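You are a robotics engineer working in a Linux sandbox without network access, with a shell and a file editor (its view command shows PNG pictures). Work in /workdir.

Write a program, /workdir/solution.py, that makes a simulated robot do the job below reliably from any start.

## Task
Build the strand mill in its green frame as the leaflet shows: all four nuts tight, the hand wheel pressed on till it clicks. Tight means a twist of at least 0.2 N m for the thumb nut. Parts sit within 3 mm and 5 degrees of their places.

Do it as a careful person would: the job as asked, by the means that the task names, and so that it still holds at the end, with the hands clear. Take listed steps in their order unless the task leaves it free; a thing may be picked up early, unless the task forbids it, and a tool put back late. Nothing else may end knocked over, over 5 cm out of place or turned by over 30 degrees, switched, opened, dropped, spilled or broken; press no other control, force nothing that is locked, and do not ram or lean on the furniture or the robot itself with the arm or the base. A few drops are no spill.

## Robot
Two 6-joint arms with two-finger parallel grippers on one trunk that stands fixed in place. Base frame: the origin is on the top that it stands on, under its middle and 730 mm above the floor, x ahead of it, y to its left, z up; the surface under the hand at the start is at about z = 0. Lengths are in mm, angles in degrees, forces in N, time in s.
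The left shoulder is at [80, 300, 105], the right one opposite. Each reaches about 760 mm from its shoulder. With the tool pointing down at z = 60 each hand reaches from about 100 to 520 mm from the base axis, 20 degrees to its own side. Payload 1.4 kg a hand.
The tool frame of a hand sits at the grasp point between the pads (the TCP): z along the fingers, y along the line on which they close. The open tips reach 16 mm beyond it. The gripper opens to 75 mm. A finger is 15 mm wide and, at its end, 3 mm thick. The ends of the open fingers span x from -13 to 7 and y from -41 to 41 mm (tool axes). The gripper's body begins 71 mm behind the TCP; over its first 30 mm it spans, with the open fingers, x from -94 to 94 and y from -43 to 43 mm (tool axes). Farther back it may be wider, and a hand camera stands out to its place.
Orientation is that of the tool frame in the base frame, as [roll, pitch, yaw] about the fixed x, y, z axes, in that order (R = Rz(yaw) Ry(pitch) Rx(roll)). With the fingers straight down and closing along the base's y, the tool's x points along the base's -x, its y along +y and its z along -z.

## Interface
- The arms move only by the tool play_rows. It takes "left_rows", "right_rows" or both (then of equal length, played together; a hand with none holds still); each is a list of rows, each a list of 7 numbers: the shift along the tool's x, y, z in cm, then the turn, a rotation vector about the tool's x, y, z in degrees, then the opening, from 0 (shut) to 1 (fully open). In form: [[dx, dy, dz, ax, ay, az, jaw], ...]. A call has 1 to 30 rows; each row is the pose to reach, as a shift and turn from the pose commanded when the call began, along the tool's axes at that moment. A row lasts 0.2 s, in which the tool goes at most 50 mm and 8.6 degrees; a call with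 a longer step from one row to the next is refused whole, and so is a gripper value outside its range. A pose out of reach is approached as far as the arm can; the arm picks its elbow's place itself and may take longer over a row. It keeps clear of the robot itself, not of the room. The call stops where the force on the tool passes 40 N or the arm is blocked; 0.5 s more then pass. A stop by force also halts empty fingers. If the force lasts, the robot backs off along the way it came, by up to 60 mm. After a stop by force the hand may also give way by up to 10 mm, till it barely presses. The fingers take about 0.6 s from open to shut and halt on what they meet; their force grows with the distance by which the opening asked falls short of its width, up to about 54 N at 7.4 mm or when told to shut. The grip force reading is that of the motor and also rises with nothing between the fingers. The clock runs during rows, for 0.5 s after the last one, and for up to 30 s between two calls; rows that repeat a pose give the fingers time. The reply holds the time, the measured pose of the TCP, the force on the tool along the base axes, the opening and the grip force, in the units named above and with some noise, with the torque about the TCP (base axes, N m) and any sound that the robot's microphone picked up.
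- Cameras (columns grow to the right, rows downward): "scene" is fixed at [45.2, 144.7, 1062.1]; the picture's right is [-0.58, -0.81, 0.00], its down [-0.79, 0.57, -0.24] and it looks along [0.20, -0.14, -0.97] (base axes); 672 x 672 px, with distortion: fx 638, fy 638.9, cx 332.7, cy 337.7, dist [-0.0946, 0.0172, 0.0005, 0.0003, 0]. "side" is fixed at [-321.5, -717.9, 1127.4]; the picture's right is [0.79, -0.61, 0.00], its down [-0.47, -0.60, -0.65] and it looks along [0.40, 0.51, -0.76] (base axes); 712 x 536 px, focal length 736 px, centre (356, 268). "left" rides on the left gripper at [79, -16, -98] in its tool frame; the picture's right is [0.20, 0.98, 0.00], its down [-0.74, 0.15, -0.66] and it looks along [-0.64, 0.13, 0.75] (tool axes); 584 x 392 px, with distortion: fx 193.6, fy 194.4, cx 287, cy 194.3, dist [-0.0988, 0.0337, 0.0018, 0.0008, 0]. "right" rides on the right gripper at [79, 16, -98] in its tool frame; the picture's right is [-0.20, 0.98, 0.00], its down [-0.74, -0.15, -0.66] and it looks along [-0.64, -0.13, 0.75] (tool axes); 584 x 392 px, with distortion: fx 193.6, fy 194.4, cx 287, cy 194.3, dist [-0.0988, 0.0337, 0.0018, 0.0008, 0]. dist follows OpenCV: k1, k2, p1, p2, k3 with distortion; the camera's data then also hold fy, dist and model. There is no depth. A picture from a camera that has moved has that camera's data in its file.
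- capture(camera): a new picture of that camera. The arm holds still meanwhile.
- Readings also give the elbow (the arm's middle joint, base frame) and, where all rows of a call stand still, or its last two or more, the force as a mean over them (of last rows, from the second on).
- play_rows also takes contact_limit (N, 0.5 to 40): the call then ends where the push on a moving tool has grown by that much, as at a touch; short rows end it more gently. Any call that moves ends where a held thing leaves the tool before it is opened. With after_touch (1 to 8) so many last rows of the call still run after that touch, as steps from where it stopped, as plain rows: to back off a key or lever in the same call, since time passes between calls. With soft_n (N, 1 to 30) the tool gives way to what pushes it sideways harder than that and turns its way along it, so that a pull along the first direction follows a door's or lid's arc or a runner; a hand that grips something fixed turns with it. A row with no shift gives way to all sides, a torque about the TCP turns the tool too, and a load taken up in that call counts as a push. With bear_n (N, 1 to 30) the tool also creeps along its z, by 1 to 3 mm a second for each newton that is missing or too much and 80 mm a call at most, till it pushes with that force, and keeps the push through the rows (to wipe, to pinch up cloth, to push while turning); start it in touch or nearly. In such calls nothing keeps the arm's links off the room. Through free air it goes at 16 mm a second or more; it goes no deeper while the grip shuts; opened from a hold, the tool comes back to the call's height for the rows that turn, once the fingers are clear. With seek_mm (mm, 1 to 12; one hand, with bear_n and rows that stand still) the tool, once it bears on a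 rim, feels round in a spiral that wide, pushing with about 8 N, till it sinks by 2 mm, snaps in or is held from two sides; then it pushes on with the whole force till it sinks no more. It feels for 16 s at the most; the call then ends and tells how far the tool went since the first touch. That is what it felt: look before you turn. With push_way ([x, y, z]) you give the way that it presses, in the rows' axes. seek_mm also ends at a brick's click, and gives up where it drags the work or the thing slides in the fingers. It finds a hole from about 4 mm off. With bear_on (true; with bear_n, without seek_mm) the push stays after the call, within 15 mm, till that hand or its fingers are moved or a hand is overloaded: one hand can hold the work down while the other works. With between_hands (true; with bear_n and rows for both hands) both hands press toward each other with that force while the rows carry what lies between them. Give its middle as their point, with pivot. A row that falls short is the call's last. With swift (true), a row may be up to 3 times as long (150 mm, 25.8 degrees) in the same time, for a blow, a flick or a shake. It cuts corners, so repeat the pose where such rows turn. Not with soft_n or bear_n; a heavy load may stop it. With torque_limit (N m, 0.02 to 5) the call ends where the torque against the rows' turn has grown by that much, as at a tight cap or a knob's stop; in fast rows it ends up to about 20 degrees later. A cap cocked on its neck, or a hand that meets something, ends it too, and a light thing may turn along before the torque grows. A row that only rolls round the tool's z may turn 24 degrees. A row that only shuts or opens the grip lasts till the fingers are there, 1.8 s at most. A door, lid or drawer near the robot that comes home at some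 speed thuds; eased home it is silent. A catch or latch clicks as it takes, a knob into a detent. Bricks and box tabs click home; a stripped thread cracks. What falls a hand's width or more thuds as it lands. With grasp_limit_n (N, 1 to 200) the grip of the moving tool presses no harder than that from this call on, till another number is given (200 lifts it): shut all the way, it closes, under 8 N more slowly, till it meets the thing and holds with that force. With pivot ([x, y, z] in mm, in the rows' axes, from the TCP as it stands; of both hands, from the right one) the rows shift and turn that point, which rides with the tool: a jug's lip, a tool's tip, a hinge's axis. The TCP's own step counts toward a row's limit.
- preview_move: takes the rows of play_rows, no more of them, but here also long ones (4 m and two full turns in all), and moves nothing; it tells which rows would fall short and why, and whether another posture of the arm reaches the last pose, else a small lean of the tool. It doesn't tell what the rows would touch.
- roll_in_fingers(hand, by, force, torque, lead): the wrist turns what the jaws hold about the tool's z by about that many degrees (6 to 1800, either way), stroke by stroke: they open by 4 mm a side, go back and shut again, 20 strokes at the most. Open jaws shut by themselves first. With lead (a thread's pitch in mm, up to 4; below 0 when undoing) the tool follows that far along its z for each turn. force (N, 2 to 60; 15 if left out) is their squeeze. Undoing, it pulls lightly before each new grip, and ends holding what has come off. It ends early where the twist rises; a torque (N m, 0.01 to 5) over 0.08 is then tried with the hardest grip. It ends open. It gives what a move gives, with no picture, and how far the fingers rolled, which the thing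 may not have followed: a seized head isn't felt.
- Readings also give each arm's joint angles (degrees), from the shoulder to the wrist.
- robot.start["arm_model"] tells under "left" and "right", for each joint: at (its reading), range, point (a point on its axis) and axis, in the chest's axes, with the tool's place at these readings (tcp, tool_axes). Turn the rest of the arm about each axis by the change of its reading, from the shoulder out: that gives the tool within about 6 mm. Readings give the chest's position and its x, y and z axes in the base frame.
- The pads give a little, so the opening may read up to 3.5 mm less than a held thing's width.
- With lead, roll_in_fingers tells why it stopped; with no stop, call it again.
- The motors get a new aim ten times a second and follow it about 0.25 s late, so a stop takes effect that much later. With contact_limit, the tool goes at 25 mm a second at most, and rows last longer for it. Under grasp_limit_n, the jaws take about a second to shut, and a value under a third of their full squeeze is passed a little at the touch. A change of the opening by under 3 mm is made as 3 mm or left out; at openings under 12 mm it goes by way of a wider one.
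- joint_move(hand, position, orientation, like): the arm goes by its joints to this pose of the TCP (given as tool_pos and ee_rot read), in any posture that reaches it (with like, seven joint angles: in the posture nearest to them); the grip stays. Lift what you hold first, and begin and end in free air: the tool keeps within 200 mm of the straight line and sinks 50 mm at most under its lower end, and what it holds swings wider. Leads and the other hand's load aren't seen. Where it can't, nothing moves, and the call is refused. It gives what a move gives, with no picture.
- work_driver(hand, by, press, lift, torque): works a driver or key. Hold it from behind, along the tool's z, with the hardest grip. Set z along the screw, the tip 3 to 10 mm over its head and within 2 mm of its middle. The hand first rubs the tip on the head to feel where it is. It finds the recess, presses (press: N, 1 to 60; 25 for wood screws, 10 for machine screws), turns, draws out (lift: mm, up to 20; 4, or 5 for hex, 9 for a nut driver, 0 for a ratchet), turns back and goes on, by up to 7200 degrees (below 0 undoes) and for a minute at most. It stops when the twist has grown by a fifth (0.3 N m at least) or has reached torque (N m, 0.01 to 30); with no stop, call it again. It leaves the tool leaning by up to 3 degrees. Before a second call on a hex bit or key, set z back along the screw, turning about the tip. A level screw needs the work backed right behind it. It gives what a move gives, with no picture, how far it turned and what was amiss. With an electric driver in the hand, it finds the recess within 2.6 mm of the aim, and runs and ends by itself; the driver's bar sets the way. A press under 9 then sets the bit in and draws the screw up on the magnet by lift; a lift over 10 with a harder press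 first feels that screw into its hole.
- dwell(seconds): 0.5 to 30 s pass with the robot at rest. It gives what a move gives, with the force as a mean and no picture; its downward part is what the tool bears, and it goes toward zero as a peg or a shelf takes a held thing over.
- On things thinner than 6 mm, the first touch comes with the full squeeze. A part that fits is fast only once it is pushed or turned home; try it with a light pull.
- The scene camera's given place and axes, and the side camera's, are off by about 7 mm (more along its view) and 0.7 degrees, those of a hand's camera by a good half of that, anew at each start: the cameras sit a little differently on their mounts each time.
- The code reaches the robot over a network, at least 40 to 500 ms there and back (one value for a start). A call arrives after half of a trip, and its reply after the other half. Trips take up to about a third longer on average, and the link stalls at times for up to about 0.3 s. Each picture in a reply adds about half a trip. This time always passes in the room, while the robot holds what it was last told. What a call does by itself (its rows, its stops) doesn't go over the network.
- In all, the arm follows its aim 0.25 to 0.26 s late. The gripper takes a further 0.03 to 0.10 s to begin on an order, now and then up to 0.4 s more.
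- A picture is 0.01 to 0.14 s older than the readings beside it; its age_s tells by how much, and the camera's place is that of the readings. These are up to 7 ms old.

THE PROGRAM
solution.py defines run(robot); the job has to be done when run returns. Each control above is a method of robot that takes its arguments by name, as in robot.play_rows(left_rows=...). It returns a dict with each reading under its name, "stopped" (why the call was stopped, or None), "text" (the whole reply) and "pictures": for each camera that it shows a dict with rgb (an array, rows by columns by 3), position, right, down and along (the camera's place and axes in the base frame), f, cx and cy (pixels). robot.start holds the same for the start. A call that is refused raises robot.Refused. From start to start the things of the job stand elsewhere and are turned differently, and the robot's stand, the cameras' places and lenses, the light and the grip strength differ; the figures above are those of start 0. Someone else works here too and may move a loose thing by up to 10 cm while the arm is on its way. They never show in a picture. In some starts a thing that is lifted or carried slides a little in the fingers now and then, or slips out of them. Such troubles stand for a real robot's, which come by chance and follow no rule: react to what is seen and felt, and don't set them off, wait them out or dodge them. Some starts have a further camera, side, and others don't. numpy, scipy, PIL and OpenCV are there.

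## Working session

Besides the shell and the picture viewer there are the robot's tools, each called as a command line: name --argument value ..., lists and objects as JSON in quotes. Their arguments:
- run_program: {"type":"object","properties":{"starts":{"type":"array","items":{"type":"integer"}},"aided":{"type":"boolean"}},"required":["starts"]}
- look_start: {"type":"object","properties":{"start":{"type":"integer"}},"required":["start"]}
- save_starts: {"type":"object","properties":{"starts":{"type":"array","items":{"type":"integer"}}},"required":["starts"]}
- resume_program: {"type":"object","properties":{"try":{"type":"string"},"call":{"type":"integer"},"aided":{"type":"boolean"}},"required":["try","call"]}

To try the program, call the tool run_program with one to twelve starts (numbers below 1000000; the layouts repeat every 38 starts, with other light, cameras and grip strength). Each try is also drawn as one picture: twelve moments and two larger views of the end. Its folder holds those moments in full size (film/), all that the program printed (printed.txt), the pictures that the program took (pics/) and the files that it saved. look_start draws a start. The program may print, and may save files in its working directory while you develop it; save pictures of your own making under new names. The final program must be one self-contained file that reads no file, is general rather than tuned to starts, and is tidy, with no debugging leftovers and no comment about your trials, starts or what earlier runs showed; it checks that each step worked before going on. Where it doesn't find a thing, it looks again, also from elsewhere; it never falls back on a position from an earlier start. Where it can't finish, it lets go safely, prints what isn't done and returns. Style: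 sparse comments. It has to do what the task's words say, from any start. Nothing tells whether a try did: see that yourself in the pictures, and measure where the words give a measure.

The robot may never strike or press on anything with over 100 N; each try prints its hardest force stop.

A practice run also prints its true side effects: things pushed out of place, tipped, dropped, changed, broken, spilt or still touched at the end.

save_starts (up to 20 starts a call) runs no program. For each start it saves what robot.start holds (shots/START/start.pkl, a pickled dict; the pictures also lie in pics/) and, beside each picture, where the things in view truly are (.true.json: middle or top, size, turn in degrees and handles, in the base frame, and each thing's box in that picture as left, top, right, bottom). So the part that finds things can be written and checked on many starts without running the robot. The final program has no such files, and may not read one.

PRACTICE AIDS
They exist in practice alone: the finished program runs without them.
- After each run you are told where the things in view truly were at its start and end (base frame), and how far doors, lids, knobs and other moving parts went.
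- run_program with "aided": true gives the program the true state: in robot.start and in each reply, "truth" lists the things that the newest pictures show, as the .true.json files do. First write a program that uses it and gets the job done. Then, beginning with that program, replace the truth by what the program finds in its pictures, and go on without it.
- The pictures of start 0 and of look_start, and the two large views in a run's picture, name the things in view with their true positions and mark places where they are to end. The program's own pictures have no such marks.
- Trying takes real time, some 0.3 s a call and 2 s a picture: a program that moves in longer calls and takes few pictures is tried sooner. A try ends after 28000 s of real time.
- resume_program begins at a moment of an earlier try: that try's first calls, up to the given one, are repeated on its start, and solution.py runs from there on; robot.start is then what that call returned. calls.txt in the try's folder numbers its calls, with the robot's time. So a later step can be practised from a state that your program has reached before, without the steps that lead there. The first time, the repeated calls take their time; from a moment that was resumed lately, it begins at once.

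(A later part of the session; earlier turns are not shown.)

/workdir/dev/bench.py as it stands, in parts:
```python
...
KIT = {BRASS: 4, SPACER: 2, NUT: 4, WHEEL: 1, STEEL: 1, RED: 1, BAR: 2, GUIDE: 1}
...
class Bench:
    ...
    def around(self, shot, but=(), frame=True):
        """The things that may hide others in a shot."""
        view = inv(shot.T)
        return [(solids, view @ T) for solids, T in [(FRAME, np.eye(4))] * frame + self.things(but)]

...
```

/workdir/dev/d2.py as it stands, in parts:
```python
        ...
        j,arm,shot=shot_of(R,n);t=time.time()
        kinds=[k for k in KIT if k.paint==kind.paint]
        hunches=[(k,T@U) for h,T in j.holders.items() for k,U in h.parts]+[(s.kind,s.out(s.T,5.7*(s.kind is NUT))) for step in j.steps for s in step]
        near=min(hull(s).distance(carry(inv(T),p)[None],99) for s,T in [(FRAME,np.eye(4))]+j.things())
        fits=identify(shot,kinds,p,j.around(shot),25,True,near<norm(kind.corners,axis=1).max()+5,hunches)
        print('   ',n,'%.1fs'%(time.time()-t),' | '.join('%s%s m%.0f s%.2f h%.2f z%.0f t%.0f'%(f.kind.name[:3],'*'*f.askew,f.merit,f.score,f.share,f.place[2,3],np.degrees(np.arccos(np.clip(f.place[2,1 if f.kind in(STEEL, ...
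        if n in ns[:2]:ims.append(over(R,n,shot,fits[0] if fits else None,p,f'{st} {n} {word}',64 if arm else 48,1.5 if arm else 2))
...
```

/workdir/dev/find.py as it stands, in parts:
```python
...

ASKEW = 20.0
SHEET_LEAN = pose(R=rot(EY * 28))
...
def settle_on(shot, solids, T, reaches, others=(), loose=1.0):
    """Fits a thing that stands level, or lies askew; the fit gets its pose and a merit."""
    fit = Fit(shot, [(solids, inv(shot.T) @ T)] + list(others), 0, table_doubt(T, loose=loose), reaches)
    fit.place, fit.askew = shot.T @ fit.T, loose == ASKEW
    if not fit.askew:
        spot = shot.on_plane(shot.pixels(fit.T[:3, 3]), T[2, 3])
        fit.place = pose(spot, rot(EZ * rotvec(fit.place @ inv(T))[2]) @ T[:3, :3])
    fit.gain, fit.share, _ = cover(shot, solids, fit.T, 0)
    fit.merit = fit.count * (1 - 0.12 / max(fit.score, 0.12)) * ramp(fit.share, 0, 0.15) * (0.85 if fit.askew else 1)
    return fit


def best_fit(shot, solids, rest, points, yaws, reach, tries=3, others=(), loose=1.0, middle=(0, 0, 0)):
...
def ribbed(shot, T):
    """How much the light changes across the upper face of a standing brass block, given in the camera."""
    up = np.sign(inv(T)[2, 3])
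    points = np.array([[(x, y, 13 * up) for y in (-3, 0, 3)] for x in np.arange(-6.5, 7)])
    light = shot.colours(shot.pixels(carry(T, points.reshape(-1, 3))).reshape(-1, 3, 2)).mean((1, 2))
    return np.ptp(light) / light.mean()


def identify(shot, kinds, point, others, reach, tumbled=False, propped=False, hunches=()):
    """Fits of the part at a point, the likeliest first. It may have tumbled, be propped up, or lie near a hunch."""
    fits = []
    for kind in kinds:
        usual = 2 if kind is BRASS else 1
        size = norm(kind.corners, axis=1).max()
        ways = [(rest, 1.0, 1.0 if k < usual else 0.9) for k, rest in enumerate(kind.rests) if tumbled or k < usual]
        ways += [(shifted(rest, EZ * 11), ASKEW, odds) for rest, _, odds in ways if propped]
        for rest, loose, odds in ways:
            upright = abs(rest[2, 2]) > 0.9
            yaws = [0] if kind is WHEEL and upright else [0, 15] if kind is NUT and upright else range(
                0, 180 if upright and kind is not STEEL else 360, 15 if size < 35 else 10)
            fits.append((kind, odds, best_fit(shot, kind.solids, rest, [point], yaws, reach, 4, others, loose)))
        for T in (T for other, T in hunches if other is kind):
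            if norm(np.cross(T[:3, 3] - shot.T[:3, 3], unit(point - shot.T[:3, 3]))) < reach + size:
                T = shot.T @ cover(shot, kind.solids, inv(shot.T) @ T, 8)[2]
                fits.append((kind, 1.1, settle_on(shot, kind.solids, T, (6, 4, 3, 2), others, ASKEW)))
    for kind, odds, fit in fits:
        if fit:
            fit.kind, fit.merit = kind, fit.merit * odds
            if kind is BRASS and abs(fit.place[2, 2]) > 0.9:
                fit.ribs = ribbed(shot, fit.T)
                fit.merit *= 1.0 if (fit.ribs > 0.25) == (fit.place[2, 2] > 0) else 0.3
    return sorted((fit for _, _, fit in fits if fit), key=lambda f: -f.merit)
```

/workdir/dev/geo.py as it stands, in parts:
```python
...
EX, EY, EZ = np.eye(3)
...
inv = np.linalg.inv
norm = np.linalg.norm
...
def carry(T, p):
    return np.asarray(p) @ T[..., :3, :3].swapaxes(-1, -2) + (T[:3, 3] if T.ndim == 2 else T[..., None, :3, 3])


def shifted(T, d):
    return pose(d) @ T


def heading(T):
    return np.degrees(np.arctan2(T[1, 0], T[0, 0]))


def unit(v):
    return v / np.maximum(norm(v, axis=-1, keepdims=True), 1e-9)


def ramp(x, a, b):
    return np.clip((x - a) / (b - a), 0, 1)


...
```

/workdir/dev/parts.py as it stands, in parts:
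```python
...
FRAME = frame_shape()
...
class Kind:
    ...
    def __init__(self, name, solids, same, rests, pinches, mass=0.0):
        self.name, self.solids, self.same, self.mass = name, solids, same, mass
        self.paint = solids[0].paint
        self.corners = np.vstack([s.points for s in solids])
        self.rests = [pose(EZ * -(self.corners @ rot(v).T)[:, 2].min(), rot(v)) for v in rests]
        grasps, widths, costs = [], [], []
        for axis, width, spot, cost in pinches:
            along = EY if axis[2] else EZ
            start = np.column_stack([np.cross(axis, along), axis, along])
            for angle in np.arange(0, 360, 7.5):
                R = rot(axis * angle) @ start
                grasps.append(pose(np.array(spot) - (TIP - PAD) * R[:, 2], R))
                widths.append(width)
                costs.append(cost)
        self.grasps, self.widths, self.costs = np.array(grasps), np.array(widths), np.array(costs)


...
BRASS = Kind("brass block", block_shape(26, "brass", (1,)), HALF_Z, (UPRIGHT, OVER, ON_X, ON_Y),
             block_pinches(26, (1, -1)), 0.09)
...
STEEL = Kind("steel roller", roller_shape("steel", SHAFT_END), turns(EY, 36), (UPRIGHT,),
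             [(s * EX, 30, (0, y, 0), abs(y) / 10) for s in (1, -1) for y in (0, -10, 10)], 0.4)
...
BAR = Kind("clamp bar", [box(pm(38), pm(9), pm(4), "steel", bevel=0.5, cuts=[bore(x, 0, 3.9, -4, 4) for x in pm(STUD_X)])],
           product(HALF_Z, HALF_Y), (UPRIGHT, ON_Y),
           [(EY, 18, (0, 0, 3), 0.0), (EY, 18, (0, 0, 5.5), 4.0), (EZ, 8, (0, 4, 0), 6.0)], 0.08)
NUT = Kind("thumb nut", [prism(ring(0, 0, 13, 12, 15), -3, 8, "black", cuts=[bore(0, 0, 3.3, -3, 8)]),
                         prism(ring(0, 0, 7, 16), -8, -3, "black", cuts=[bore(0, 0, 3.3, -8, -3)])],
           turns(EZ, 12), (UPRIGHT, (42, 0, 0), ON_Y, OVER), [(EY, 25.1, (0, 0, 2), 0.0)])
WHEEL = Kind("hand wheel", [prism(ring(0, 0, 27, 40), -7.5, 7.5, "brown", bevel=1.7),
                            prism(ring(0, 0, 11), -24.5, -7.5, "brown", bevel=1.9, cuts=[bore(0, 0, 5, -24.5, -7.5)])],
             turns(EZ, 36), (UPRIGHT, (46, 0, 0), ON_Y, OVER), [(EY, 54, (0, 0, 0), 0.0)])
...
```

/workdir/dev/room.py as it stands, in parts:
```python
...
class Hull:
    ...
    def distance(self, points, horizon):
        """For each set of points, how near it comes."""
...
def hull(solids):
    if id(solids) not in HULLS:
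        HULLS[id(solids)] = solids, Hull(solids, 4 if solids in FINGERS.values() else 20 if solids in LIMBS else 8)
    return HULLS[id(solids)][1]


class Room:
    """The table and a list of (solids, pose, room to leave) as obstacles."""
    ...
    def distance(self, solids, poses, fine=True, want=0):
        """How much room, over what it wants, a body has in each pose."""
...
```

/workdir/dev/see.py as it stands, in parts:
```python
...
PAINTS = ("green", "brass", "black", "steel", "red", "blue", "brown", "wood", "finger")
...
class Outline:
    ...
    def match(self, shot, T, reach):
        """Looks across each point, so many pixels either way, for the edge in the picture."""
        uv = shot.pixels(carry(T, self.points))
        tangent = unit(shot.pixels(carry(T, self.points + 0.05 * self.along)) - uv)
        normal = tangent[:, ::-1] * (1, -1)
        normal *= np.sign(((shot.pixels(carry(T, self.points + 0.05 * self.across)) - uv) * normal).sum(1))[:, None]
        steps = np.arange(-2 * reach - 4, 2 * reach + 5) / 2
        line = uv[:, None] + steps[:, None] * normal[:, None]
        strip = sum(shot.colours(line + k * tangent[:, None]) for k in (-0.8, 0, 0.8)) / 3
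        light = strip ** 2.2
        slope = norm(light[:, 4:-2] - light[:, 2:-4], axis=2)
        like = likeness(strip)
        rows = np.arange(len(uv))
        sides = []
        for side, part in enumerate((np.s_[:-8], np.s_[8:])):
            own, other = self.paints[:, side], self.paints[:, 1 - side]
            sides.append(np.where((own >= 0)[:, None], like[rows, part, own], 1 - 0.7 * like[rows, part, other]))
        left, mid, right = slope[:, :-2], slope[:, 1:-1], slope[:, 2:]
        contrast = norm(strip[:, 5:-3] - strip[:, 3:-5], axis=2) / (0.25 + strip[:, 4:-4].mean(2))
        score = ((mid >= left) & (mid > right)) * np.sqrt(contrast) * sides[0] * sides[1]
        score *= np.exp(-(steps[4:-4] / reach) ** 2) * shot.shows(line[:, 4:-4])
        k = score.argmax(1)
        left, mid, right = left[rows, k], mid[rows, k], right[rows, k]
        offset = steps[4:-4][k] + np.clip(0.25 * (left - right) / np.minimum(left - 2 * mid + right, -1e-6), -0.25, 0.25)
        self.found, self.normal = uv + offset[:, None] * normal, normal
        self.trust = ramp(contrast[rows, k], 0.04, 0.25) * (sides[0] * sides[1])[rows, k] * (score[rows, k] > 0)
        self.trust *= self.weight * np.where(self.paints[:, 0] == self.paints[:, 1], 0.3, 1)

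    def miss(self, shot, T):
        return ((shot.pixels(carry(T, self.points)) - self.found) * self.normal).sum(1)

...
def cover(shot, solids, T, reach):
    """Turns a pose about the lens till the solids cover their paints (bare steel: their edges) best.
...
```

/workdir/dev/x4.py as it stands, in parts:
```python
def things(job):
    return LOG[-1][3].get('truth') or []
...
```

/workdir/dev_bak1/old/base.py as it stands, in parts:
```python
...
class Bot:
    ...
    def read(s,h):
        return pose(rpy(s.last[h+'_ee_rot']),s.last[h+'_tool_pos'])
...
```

View /workdir/m1.png

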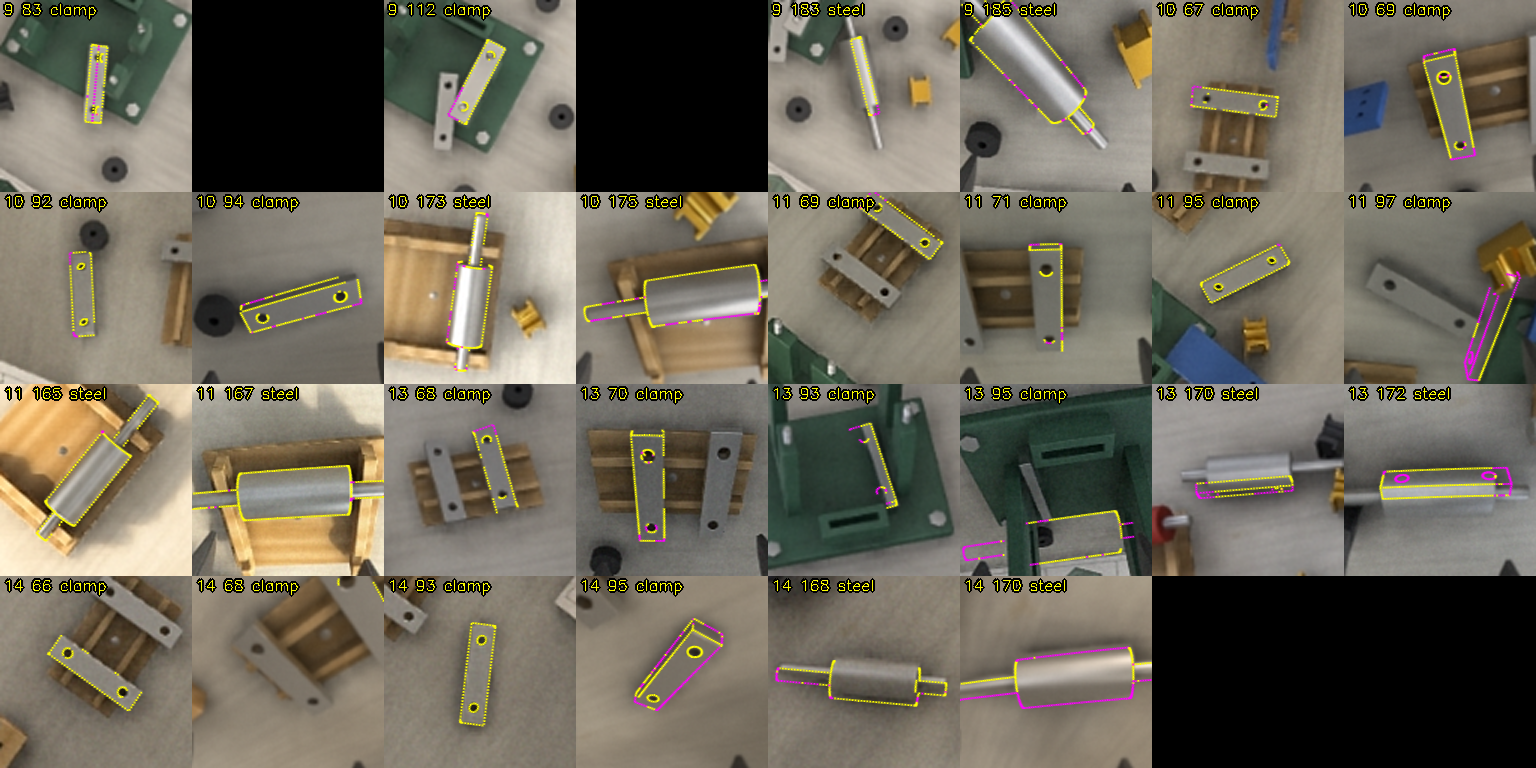

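```bash
cd /workdir/dev; python3 - <<'E'
s=open('see.py').read()
old=s[s.index("        self.trust = ramp(contrast"):s.index("    def miss(")]
new='''        fitting = (sides[0] * sides[1])[rows, k]
        bare = (self.paints.min(1) < 0) & (self.paints.max(1) == PAINTS.index("steel"))
        fitting = np.where(bare, np.minimum(1, 2.5 * fitting), fitting)
        self.trust = ramp(contrast[rows, k], 0.04, np.where(bare, 0.17, 0.25)) * fitting * (score[rows, k] > 0)
        self.trust *= self.weight * np.where(self.paints[:, 0] == self.paints[:, 1], 0.3, 1)

'''
s=s.replace(old,new)
open('see.py','w').write(s)

s=open('parts.py').read()
s=s.replace("[(EY, 18, (0, 0, 3), 0.0), (EY, 18, (0, 0, 5.5), 4.0),","[(EY, 18, (0, 0, 3), 0.0), (EY, 18, (7, 0, 3), 4.0), (EY, 18, (0, 0, 5.5), 4.0),")
open('parts.py','w').write(s)

s=open('find.py').read()
s=s.replace("ASKEW = 20.0","ASKEW = 14.0")
old=s[s.index("def identify"):]
new='''def identify(shot, kinds, point, reach, things, tumbled=False, hunches=()):
    """Fits of the part at a point among known things, the likeliest first."""
    fits, others = [], [(solids, inv(shot.T) @ T) for solids, T in things]
    room = Room([(solids, T, 0.0) for solids, T in things])
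    nearest = min(hull(solids).distance(carry(inv(T), point)[None], 200) for solids, T in things)
    for kind in kinds:
        usual = 2 if kind is BRASS else 1
        ways = [(rest, 1.0, 1.0 if k < usual else 0.85) for k, rest in enumerate(kind.rests) if tumbled or k < usual]
        if tumbled and nearest < kind.size + 5:
            ways += [(shifted(rest, EZ * 11), ASKEW, odds ** 3 * 0.85) for rest, _, odds in ways]
        for rest, loose, odds in ways:
            upright = abs(rest[2, 2]) > 0.9
            yaws = [0] if kind is WHEEL and upright else [0, 15] if kind is NUT and upright else range(
                0, 180 if upright and kind is not STEEL else 360, 15 if kind.size < 35 else 10)
            fit = best_fit(shot, kind.solids, rest, [point], yaws, reach, 4, others, loose)
            if fit:
                gap = room.distance(kind.solids, fit.place[None])[0]
                fits.append((kind, odds * (1 - 0.6 * ramp(abs(gap), 3, 7) * tumbled), fit))
        for T in (T for other, T in hunches if other is kind):
            if norm(np.cross(T[:3, 3] - shot.T[:3, 3], unit(point - shot.T[:3, 3]))) < reach + kind.size:
                T = shot.T @ cover(shot, kind.solids, inv(shot.T) @ T, 8)[2]
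                fits.append((kind, 0.95, settle_on(shot, kind.solids, T, (6, 4, 3, 2), others, ASKEW)))
    for kind, odds, fit in fits:
        fit.kind, fit.merit = kind, fit.merit * odds
        if kind is BRASS and abs(fit.place[2, 2]) > 0.9:
            fit.ribs = ribbed(shot, fit.T)
            fit.merit *= 1.0 if (fit.ribs > 0.25) == (fit.place[2, 2] > 0) else 0.3
    return sorted((fit for _, _, fit in fits), key=lambda f: -f.merit)
'''
s=s.replace(old,new).replace(" * (0.85 if fit.askew else 1)","")
open('find.py','w').write(s)
s=open('parts.py').read()
s=s.replace("        self.rests = [","        self.size = norm(self.corners, axis=1).max()\n        self.rests = [")
open('parts.py','w').write(s)
s=open('d2.py').read()
s=s.replace("kinds=[k for k in KIT if k.paint==kind.paint]","kinds=[k for k in KIT if k.paint==kind.paint and (k is kind or k.paint!='steel')]")
s=s.replace("identify(shot,kinds,p,j.around(shot),25,True,near<norm(kind.corners,axis=1).max()+5,hunches)","identify(shot,kinds,p,25,[(FRAME,np.eye(4))]+j.things(),True,hunches)")
s=s.replace("'%s%s m%.0f s%.2f h%.2f z%.0f t%.0f'%(f.kind.name[:3],'*'*f.askew,f.merit,f.score,f.share,f.place[2,3],","'%s%s m%.0f s%.2f h%.2f z%.0f y%.0f t%.0f'%(f.kind.name[:3],'*'*f.askew,f.merit,f.score,f.share,f.place[2,3],heading(f.place),").replace("fits[:3]","fits[:2]")
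open('d2.py','w').write(s)
E
python3 d2.py steel clamp
```

```text
9 clamp [42. 31. 16.] 0 [12.0, 20.0]
    83 0.5s cla* m15 s0.40 h0.31 z13 y36 t0 | cla m14 s0.67 h0.91 z4 y22 t0
9 clamp [ 11.  53. 133.] 0 [129.0, 137.0]
    112 0.4s cla* m51 s0.79 h0.92 z127 y1 t5 | cla* m10 s0.41 h0.30 z20 y-180 t88
9 steel [ 56. 132.  15.] 91 [-7.0, 38.0]
    183 0.3s ste m26 s0.33 h0.70 z15 y132 t90 | ste* m21 s0.32 h0.70 z22 y133 t82
    185 0.5s ste m39 s0.27 h0.55 z15 y132 t90 | ste* m14 s0.31 h0.40 z10 y-47 t87
    187 0.6s ste m83 s0.40 h0.44 z15 y132 t90 | ste* m8 s0.17 h0.44 z11 y137 t91
    189 0.6s ste* m3 s0.13 h0.47 z12 y136 t88 | ste m0 s0.05 h0.30 z15 y-40 t90
10 clamp [  18. -221.   18.] 0 [14.0, 22.0]
    67 0.5s cla* m40 s0.60 h0.52 z16 y-0 t1 | cla* m34 s0.61 h0.53 z12 y-1 t4
    69 0.7s cla* m56 s0.63 h0.60 z12 y-1 t7 | cla* m35 s0.40 h0.71 z15 y-1 t2
    71 0.8s cla* m62 s0.56 h0.48 z17 y-0 t1 | cla* m58 s0.57 h0.49 z17 y-0 t1
    73 0.9s cla m95 s0.58 h0.78 z4 y-0 t0 | cla* m95 s0.57 h0.69 z19 y0 t9
10 clamp [ 125. -175.    4.] 0 [0.0, 8.0]
    92 0.4s cla m21 s0.37 h0.58 z4 y102 t0 | cla* m19 s0.38 h0.60 z11 y101 t12
    94 0.7s cla m48 s0.48 h0.66 z4 y101 t0 | cla* m40 s0.48 h0.64 z6 y102 t2
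    96 0.8s cla m38 s0.37 h0.60 z4 y101 t0 | cla m9 s0.19 h0.36 z9 y101 t90
    98 0.9s cla m40 s0.37 h0.51 z4 y101 t0 | cla* m28 s0.30 h0.47 z16 y101 t4
10 steel [-91. 320.  25.] 90 [7.0, 43.0]
    173 0.4s ste* m42 s0.43 h0.55 z21 y-0 t92 | ste* m37 s0.42 h0.48 z22 y-0 t92
    175 0.5s ste* m70 s0.42 h0.64 z24 y0 t90 | ste* m62 s0.42 h0.65 z24 y0 t90
    177 0.5s ste* m60 s0.41 h0.77 z21 y0 t88 | ste* m54 s0.41 h0.76 z21 y0 t88
    179 0.6s ste* m86 s0.42 h0.71 z24 y0 t89 | ste* m68 s0.42 h0.71 z24 y0 t89
11 clamp [  19. -149.   18.] 0 [14.0, 22.0]
    69 0.5s cla* m30 s0.46 h0.59 z16 y1 t10 | cla* m19 s0.61 h0.54 z17 y-0 t1
    71 0.8s cla* m44 s0.70 h0.73 z16 y0 t1 | cla* m36 s0.67 h0.73 z16 y0 t1
    73 0.9s cla* m37 s0.56 h0.59 z16 y-0 t2 | cla* m34 s0.58 h0.62 z16 y-0 t2
    75 0.9s cla* m51 s0.73 h0.68 z16 y-0 t3 | cla* m45 s0.72 h0.69 z15 y-0 t3
11 clamp [ -73. -126.    4.] 0 [0.0, 8.0]
    95 0.5s cla m27 s0.39 h0.75 z4 y69 t0 | cla* m17 s0.31 h0.73 z10 y67 t8
    97 0.8s cla m41 s0.44 h0.65 z9 y66 t90 | cla m35 s0.35 h0.75 z4 y66 t0
    99 0.8s cla* m46 s0.43 h0.71 z5 y66 t22 | cla m30 s0.30 h0.63 z4 y63 t0
    101 1.0s cla m42 s0.35 h0.48 z4 y66 t0 | cla m27 s0.30 h0.53 z9 y-114 t90
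11 steel [-89. 333.  25.] 90 [7.0, 43.0]
    165 0.4s ste* m79 s0.69 h0.66 z19 y-1 t91 | ste m64 s0.78 h0.65 z15 y-0 t90
    167 0.6s ste m144 s0.69 h0.66 z15 y-0 t90 | ste* m143 s0.71 h0.66 z25 y0 t89
    169 0.6s ste m145 s0.72 h0.72 z15 y0 t90 | ste* m144 s0.74 h0.72 z26 y0 t89
    171 0.7s ste* m177 s0.71 h0.74 z25 y0 t89 | ste m158 s0.69 h0.77 z15 y-0 t90
13 clamp [  24. -185.   18.] 0 [14.0, 22.0]
    68 0.5s cla* m34 s0.67 h0.55 z12 y-0 t19 | cla* m22 s0.63 h0.58 z23 y-179 t69
    70 0.8s cla* m61 s0.67 h0.55 z16 y1 t1 | cla* m33 s0.59 h0.47 z17 y0 t1
    72 0.7s cla* m38 s0.56 h0.78 z9 y-2 t15 | cla m30 s0.50 h0.62 z4 y0 t0
    74 0.9s cla* m76 s0.60 h0.75 z14 y0 t5 | cla* m54 s0.72 h0.63 z18 y-0 t2
13 clamp [-22. -16.  21.] 90 [12.0, 30.0]
    93 0.4s cla* m20 s0.75 h0.44 z12 y4 t5 | cla m15 s0.67 h0.41 z9 y-175 t90
    95 0.5s cla* m20 s0.47 h0.20 z15 y6 t3 | cla m3 s0.36 h0.21 z4 y-2 t0
    97 0.5s cla m3 s0.65 h0.16 z9 y-3 t90 | cla* m2 s0.25 h0.14 z18 y0 t0
    99 0.5s cla* m5 s0.44 h0.18 z10 y16 t7 | cla* m5 s0.35 h0.28 z22 y-177 t90
13 steel [ 16. 220.  15.] 90 [-3.0, 34.0]
    170 0.3s ste m25 s0.29 h0.64 z15 y-8 t90 | ste* m13 s0.21 h0.46 z25 y173 t98
    172 0.5s ste m52 s0.33 h0.54 z15 y-6 t90 | ste* m0 s0.10 h0.34 z25 y-180 t91
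    174 0.6s ste* m4 s0.15 h0.47 z22 y-17 t93 | ste m0 s0.09 h0.41 z15 y-9 t90
    176 0.6s ste m54 s0.35 h0.55 z15 y-6 t90 | ste* m3 s0.13 h0.42 z24 y3 t87
14 clamp [  32. -212.   18.] 0 [14.0, 22.0]
    66 0.5s cla* m70 s0.87 h0.99 z10 y0 t2 | cla* m61 s0.83 h0.98 z9 y0 t4
    68 0.8s cla* m24 s0.48 h0.57 z16 y0 t5 | cla* m5 s0.17 h0.50 z14 y1 t8
    70 0.8s cla* m53 s0.53 h0.63 z18 y0 t1 | cla* m51 s0.57 h0.55 z16 y-0 t5
    72 0.8s cla* m8 s0.20 h0.52 z13 y0 t5 | cla* m7 s0.28 h0.57 z18 y0 t1
14 clamp [ 129. -217.    4.] 180 [0.0, 8.0]
    93 0.2s cla m40 s0.48 h0.80 z4 y118 t0 | cla m6 s0.19 h0.34 z9 y-77 t90
    95 0.4s cla m17 s0.24 h0.36 z9 y118 t90 | cla m9 s0.18 h0.43 z4 y121 t0
    97 0.5s cla m28 s0.28 h0.54 z4 y117 t0 | cla* m26 s0.29 h0.43 z19 y1 t1
    99 0.5s cla m23 s0.31 h0.53 z4 y118 t0 | cla m0 s0.07 h0.00 z9 y134 t90
14 steel [-205. -157.   15.] 90 [-2.0, 32.0]
    168 0.2s ste m21 s0.27 h0.60 z15 y-59 t90
    170 0.3s ste m18 s0.19 h0.55 z15 y-57 t90
    172 0.3s ste m37 s0.24 h0.54 z15 y-60 t90
    174 0.3s ste m44 s0.26 h0.61 z15 y-60 t90
```

```bash
cd /workdir/dev; python3 - <<'E'
s=open('find.py').read()
s=s.replace("odds * (1 - 0.6 * ramp(abs(gap), 3, 7) * tumbled)","odds * (1 - 0.6 * tumbled * (ramp(gap, 3, 7) + ramp(gap, -1.5, -3)))")
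s=s.replace("1.0 if k < usual else 0.85)","1.0 if k < usual else 0.6 if kind is BAR else 0.85)")
open('find.py','w').write(s)
E
python3 d2.py red guide wheel | cut -c1-95
```

```text
9 guide [ -53. -333.    3.] 90 [0.0, 6.0]
    58 0.4s str m57 s0.98 h0.74 z3 y-163 t90 | str* m22 s0.99 h0.72 z13 y4 t92
    60 0.4s str m136 s0.79 h0.91 z3 y-163 t90 | str* m116 s0.80 h0.91 z3 y-168 t89
    62 0.5s str m150 s0.97 h0.89 z3 y-163 t90 | str* m127 s0.96 h0.89 z3 y-65 t90
    64 0.5s str m186 s0.94 h0.90 z3 y-163 t90 | str* m158 s0.95 h0.91 z3 y-99 t90
9 wheel [-108. -239.   16.] 180 [0.0, 32.0]
    131 0.3s han m67 s0.95 h0.66 z24 y-5 t0 | han m56 s1.02 h0.71 z8 y180 t180
    133 0.4s han m86 s0.74 h0.69 z8 y180 t180 | han m83 s0.65 h0.65 z24 y-5 t0
    135 0.4s han m62 s0.57 h0.49 z8 y179 t180 | han m44 s0.39 h0.37 z24 y1 t0
    137 0.4s han m119 s0.81 h0.79 z8 y-178 t180 | han m86 s0.58 h0.75 z24 y-3 t0
9 red [ -5. 339.  25.] 90 [7.0, 43.0]
    156 0.2s red* m48 s0.62 h0.70 z26 y1 t94 | red* m34 s0.63 h0.67 z28 y1 t94
    158 0.4s red* m142 s0.77 h0.77 z26 y-1 t92 | red m53 s0.74 h0.79 z15 y-1 t90
    160 0.4s red* m123 s0.69 h0.84 z25 y-0 t91 | red m72 s0.66 h0.85 z15 y-0 t90
    162 0.4s red* m116 s0.52 h0.91 z26 y-0 t89 | red* m39 s0.50 h0.91 z26 y-0 t89
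10 guide [  -9. -326.   46.] 5 [5.0, 87.0]
    45 0.2s str* m38 s0.74 h0.30 z45 y1 t5
    47 0.4s str* m87 s0.81 h0.68 z47 y0 t5 | str* m8 s0.32 h0.64 z14 y-139 t101
    49 0.4s str* m122 s0.91 h0.69 z46 y0 t6 | str* m46 s0.44 h0.84 z28 y-132 t83
    51 0.4s str* m119 s0.86 h0.67 z47 y1 t6 | str m21 s0.26 h0.83 z3 y165 t90
10 wheel [-204.   19.   18.] 46 [-18.0, 55.0]
    119 0.5s han m23 s0.90 h0.71 z25 y47 t46 | han m15 s0.27 h0.71 z27 y13 t90
    121 0.8s han m25 s0.64 h0.63 z25 y47 t46 | han m17 s0.27 h0.71 z8 y173 t180
    123 0.8s han* m21 s0.59 h0.70 z20 y0 t14 | han* m19 s0.52 h0.71 z20 y179 t166
    125 0.9s han m37 s0.71 h0.73 z25 y47 t46 | han m15 s0.21 h0.78 z8 y-176 t180
10 red [-9. -9. 50.] 90 [32.0, 68.0]
    147 0.2s red* m5 s0.26 h0.77 z32 y-0 t88 | red m2 s0.21 h0.83 z15 y-0 t90
    149 0.2s red* m1 s0.27 h0.19 z25 y0 t90 | red m0 s0.00 h0.29 z15 y-0 t90
    151 0.2s red* m4 s0.25 h0.60 z28 y-3 t91 | red m0 s0.06 h0.80 z15 y2 t90
    153 0.2s red* m20 s0.29 h0.55 z51 y-2 t92 | red m0 s0.06 h0.91 z15 y-1 t90
11 guide [-107.  -41.   12.] 101 [0.0, 25.0]
    44 0.3s str* m23 s0.86 h0.95 z10 y52 t95 | str m19 s0.79 h0.92 z3 y179 t90
    46 0.4s str* m61 s0.54 h0.92 z12 y-23 t100 | str m12 s0.39 h0.94 z3 y-173 t90
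    48 0.4s str* m58 s0.65 h0.97 z10 y-11 t102 | str m19 s0.53 h0.96 z3 y178 t90
    50 0.4s str* m31 s0.70 h0.95 z9 y-22 t102 | str m24 s0.61 h0.91 z3 y-177 t90
11 wheel [-244. -388.   16.] 0 [0.0, 32.0]
    119 0.3s han m48 s0.67 h0.57 z24 y2 t0 | han m43 s0.62 h0.60 z8 y-180 t180
    121 0.4s han m85 s0.70 h0.78 z24 y-3 t0 | han m40 s0.43 h0.79 z27 y-173 t90
    123 0.4s han m96 s0.67 h0.78 z24 y-0 t0 | han m47 s0.40 h0.80 z27 y-167 t90
    125 0.4s han m95 s0.62 h0.75 z24 y6 t0 | han m57 s0.46 h0.66 z27 y-166 t90
11 red [ 38. 151.  15.] 90 [-4.0, 35.0]
    143 0.1s red m81 s0.65 h0.84 z15 y-1 t90
    145 0.2s red m117 s0.65 h0.80 z15 y-1 t90
    147 0.1s red m147 s0.79 h0.80 z15 y-1 t90
    149 0.2s red m135 s0.60 h0.81 z15 y-1 t90
12 guide [-194.  192.    3.] 90 [0.0, 6.0]
    42 0.2s str m71 s0.89 h0.81 z3 y-50 t90
    44 0.2s str m127 s1.02 h0.80 z3 y-50 t90
    46 0.2s str m107 s1.01 h0.75 z3 y-50 t90
    48 0.2s str m134 s1.04 h0.79 z3 y-50 t90
13 guide [ -65. -298.   14.] 103 [0.0, 27.0]
    42 0.3s str* m34 s0.65 h0.89 z17 y55 t98 | str m14 s0.56 h0.93 z3 y-165 t90
    44 0.4s str* m34 s0.61 h0.93 z11 y13 t105 | str m18 s0.47 h0.95 z3 y-164 t90
    46 0.4s str* m44 s0.68 h0.96 z11 y1 t77 | str m24 s0.52 h0.96 z3 y-160 t90
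    48 0.4s str* m95 s0.59 h0.94 z14 y3 t103 | str m17 s0.34 h0.94 z3 y-167 t90
13 wheel [  86. -282.   18.] 46 [-18.0, 55.0]
    119 0.2s han m60 s0.83 h0.71 z25 y-38 t46 | han m23 s0.37 h0.80 z27 y11 t90
    121 0.3s han m39 s0.38 h0.51 z24 y-1 t0 | han m28 s0.35 h0.84 z25 y-20 t46
    123 0.4s han m104 s0.79 h0.78 z25 y-41 t46 | han m49 s0.38 h0.78 z27 y18 t90
    125 0.4s han m81 s0.57 h0.57 z25 y-40 t46 | han m4 s0.14 h0.13 z27 y143 t90
13 red [-21. 332.  31.] 70 [-8.0, 71.0]
    145 0.2s red* m56 s0.61 h0.70 z26 y-10 t109 | red* m20 s0.55 h0.71 z27 y-10 t109
    147 0.3s red* m88 s0.60 h0.73 z32 y-10 t111 | red* m31 s0.29 h0.56 z30 y-8 t106
    149 0.4s red* m36 s0.27 h0.65 z29 y-9 t108 | red* m16 s0.30 h0.68 z27 y9 t83
    151 0.4s red* m118 s0.64 h0.75 z32 y-8 t111 | red* m39 s0.28 h0.53 z26 y-10 t110
14 guide [-64. 231.   3.] 90 [0.0, 6.0]
    42 0.3s str m59 s0.81 h0.83 z3 y-123 t90 | str* m53 s0.83 h0.82 z15 y-153 t87
    45 0.4s str m84 s0.92 h0.78 z3 y-123 t90 | str* m51 s0.92 h0.78 z1 y-58 t90
    47 0.3s str m55 s0.81 h0.61 z3 y-122 t90 | str* m45 s0.80 h0.55 z5 y22 t91
14 wheel [-75. -88.  18.] 46 [-18.0, 55.0]
    126 0.5s han m36 s0.59 h0.75 z25 y-109 t46 | han* m23 s0.61 h0.72 z34 y-106 t47
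14 red [-15. 338.  25.] 90 [7.0, 43.0]
    142 0.2s red* m51 s0.53 h0.75 z23 y-0 t91 | red* m32 s0.53 h0.76 z24 y-0 t91
    144 0.4s red* m65 s0.43 h0.73 z26 y-1 t90 | red m25 s0.41 h0.78 z15 y-0 t90
    146 0.3s red* m21 s0.24 h0.83 z25 y1 t86 | red* m20 s0.24 h0.82 z25 y1 t86
    148 0.4s red* m79 s0.42 h0.77 z26 y-1 t91 | red* m72 s0.42 h0.76 z26 y179 t89
```

```bash
cd /workdir/dev; python3 d2.py nut brass spacer | cut -c1-95
```

```text
9 nut [-161.   -1.    8.] 0 [0.0, 16.0]
    212 0.4s thu m36 s0.97 h0.61 z8 y2 t0 | thu m30 s0.91 h0.65 z8 y-166 t180
    214 0.5s thu m66 s0.95 h0.84 z8 y5 t0 | thu m50 s0.81 h0.88 z8 y-177 t180
    216 0.5s thu m84 s1.01 h0.86 z8 y14 t0 | thu m66 s0.88 h0.89 z8 y-166 t180
    218 0.4s thu m82 s0.96 h0.91 z8 y14 t0 | thu m65 s0.85 h0.91 z8 y-166 t180
9 nut [134.  70.   8.] 0 [0.0, 16.0]
    237 0.7s thu m33 s0.77 h0.60 z8 y16 t0 | thu m27 s0.73 h0.59 z8 y-177 t180
    239 1.2s thu m48 s0.79 h0.85 z8 y-3 t0 | thu m37 s0.68 h0.86 z8 y179 t180
    241 1.2s thu m53 s0.94 h0.83 z8 y4 t0 | thu m42 s0.82 h0.83 z8 y-164 t180
    243 1.2s thu m50 s0.90 h0.79 z8 y6 t0 | thu m27 s0.58 h0.75 z8 y-177 t180
9 brass [-637.  478. -721.] 90 [-730.0, -711.0]
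    262 0.1s 
9 spacer [100. -46.  16.] 0 [0.0, 31.0]
    282 0.4s spa m73 s0.92 h0.54 z16 y44 t0 | spa m24 s0.63 h0.48 z14 y-135 t90
    284 0.7s spa m100 s0.79 h0.72 z16 y44 t0 | spa m46 s0.55 h0.73 z14 y-137 t90
    286 0.7s spa m121 s0.78 h0.74 z16 y44 t0 | spa m36 s0.40 h0.80 z14 y49 t90
    288 0.6s spa m105 s0.79 h0.72 z16 y43 t0 | spa m34 s0.42 h0.77 z14 y-136 t90
10 nut [79. 89.  8.] 0 [0.0, 16.0]
    200 0.4s thu m39 s0.97 h0.72 z8 y-2 t0 | thu m33 s0.90 h0.73 z8 y-165 t180
    202 0.7s thu m54 s0.80 h0.83 z8 y-1 t0 | thu m40 s0.67 h0.84 z8 y-179 t180
    204 0.3s thu m42 s1.00 h0.82 z8 y3 t0 | thu m32 s0.85 h0.86 z8 y-176 t180
    206 0.8s thu m57 s0.70 h0.86 z8 y18 t0 | thu m35 s0.51 h0.85 z8 y175 t180
10 nut [  70. -267.    8.] 0 [0.0, 16.0]
    289 0.4s thu m35 s0.88 h0.87 z8 y-1 t0 | thu m29 s0.82 h0.87 z8 y-165 t180
    291 0.5s thu m64 s0.93 h0.87 z8 y14 t0 | thu m46 s0.76 h0.88 z8 y-179 t180
    293 0.6s thu m57 s0.98 h0.91 z8 y14 t0 | thu m53 s0.85 h0.90 z8 y-165 t180
    295 0.6s thu m64 s0.91 h0.90 z8 y4 t0 | thu m62 s0.82 h0.92 z8 y-166 t180
10 brass [-89. 213.  13.] 0 [0.0, 26.0]
    316 0.3s bra m25 s0.40 h0.29 z13 y121 t0 | bra m14 s0.41 h0.38 z14 y115 t90
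    318 0.5s bra m82 s0.77 h0.56 z13 y120 t0 | bra m24 s0.37 h0.59 z9 y121 t90
    320 0.5s bra m94 s0.75 h0.60 z13 y120 t0 | bra m34 s0.41 h0.46 z14 y-59 t90
    322 0.5s bra m83 s0.62 h0.54 z13 y120 t0 | bra m26 s0.32 h0.47 z14 y121 t90
10 spacer [-201.  -26.   16.] 0 [0.0, 31.0]
    339 0.4s spa m46 s0.66 h0.59 z16 y88 t0 | spa m20 s0.57 h0.56 z14 y87 t90
    341 0.6s spa m72 s0.62 h0.76 z16 y86 t0 | spa m25 s0.36 h0.76 z14 y85 t90
    343 0.6s spa m6 s0.16 h0.82 z16 y82 t0 | thu m4 s0.17 h0.75 z8 y-165 t180
    345 0.7s spa m101 s0.65 h0.77 z16 y86 t0 | thu m17 s0.30 h0.82 z8 y4 t0
11 nut [-216.  169.   12.] 90 [-5.0, 29.0]
    203 0.2s thu m28 s0.79 h0.37 z13 y-148 t90
    205 0.3s thu m49 s0.85 h0.69 z13 y-147 t90 | thu m21 s0.44 h0.45 z11 y-123 t42
    207 0.7s thu m65 s0.81 h0.73 z13 y-148 t90 | thu m30 s0.48 h0.76 z11 y-97 t42
    209 0.7s thu m72 s0.83 h0.77 z13 y-148 t90 | thu m29 s0.46 h0.77 z11 y-96 t42
11 nut [-36. -38. 150.] 0 [142.0, 158.0]
    237 1.0s thu* m41 s0.86 h0.76 z152 y-0 t1 | thu* m15 s0.80 h0.81 z20 y0 t5
11 spacer [-125.   18.   16.] 0 [0.0, 31.0]
    261 0.4s spa m77 s0.84 h0.69 z16 y-1 t0 | spa m28 s0.60 h0.65 z14 y178 t90
    263 0.6s spa m85 s0.71 h0.77 z16 y-1 t0 | spa m29 s0.39 h0.77 z14 y-179 t90
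    265 0.6s spa m74 s0.68 h0.75 z16 y-1 t0 | spa m47 s0.55 h0.75 z14 y-2 t90
    267 0.7s spa m136 s0.83 h0.78 z16 y-1 t0 | spa m49 s0.50 h0.75 z14 y179 t90
13 nut [-173.    1.    8.] 0 [0.0, 16.0]
    196 0.4s thu m42 s1.00 h0.75 z8 y-2 t0 | thu m33 s0.88 h0.75 z8 y178 t180
    198 0.6s thu m71 s1.01 h0.87 z8 y19 t0 | thu m53 s0.84 h0.89 z8 y177 t180
    200 0.6s thu m67 s0.97 h0.87 z8 y-8 t0 | thu m54 s0.87 h0.90 z8 y174 t180
    202 0.8s thu m89 s0.99 h0.90 z8 y-9 t0 | thu m72 s0.88 h0.90 z8 y172 t180
13 nut [ 18.  59. 150.] 0 [142.0, 158.0]
    235 1.0s thu* m46 s0.97 h0.69 z152 y-1 t1 | spa m25 s0.44 h0.35 z16 y85 t0
    237 0.9s thu* m67 s1.03 h0.80 z151 y-3 t0 | spa m12 s0.37 h0.63 z16 y73 t0
    239 0.9s thu* m72 s1.07 h0.76 z151 y-4 t0 | spa m13 s0.38 h0.61 z16 y93 t0
    241 0.9s thu* m70 s0.89 h0.82 z151 y-4 t0 | spa m12 s0.34 h0.66 z16 y30 t0
13 brass [72. 34.  9.] 90 [0.0, 19.0]
    261 0.7s bra m19 s0.59 h0.43 z9 y-79 t90 | bra m17 s0.46 h0.51 z13 y-80 t180
    263 1.0s bra m63 s0.77 h0.68 z9 y-79 t90 | bra* m39 s0.78 h0.65 z12 y-79 t91
    265 0.8s bra m42 s0.81 h0.50 z9 y-78 t90 | bra* m25 s0.80 h0.49 z11 y-79 t92
13 spacer [121. 454.   9.] 90 [0.0, 19.0]
    287 0.5s spa m39 s0.79 h0.19 z9 y-74 t90 | spa m30 s0.50 h0.32 z16 y102 t0
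    289 0.7s spa m75 s0.84 h0.69 z9 y-74 t90 | spa m54 s0.47 h0.65 z16 y105 t0
    291 0.6s spa m86 s0.87 h0.73 z9 y-74 t90 | spa m17 s0.23 h0.63 z16 y17 t0
    293 0.8s spa m102 s0.83 h0.77 z9 y106 t90 | spa m63 s0.47 h0.71 z16 y106 t0
14 nut [109. -76.   8.] 0 [0.0, 16.0]
    190 0.5s thu m39 s0.84 h0.83 z8 y16 t0 | thu m33 s0.78 h0.86 z8 y-164 t180
    192 0.7s thu m46 s0.83 h0.88 z8 y-3 t0 | thu m33 s0.70 h0.87 z8 y180 t180
    194 0.5s thu m38 s0.91 h0.82 z8 y16 t0 | thu m29 s0.77 h0.83 z8 y-165 t180
    196 0.7s thu m46 s0.85 h0.89 z8 y18 t0 | thu m33 s0.70 h0.91 z8 y-179 t180
14 nut [-87. 142.  10.] 42 [-7.0, 28.0]
    215 0.6s thu m31 s0.88 h0.75 z11 y-64 t42 | thu m28 s0.72 h0.76 z8 y18 t0
    217 1.0s thu m51 s0.92 h0.83 z11 y-45 t42 | thu m35 s0.58 h0.83 z8 y-2 t0
    219 1.2s thu m47 s0.71 h0.83 z11 y-52 t42 | thu m27 s0.44 h0.83 z13 y-97 t90
    221 1.0s thu m56 s0.76 h0.85 z11 y-47 t42 | thu m32 s0.46 h0.84 z13 y74 t90
14 brass [ 2. 47. 58.] 0 [45.0, 71.0]
    252 0.8s bra* m29 s0.61 h0.36 z57 y-0 t1 | bra* m6 s0.44 h0.29 z112 y178 t177
14 spacer [-40. 205.  16.] 0 [0.0, 31.0]
    272 0.5s spa m49 s0.64 h0.58 z16 y52 t0 | spa m23 s0.47 h0.58 z14 y54 t90
    274 0.7s spa m64 s0.55 h0.82 z16 y52 t0 | spa m16 s0.27 h0.82 z14 y48 t90
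    276 0.7s spa m47 s0.44 h0.79 z16 y52 t0 | spa m22 s0.32 h0.81 z14 y52 t90
    278 0.8s spa m75 s0.50 h0.78 z16 y52 t0 | spa m7 s0.17 h0.75 z14 y65 t90
```

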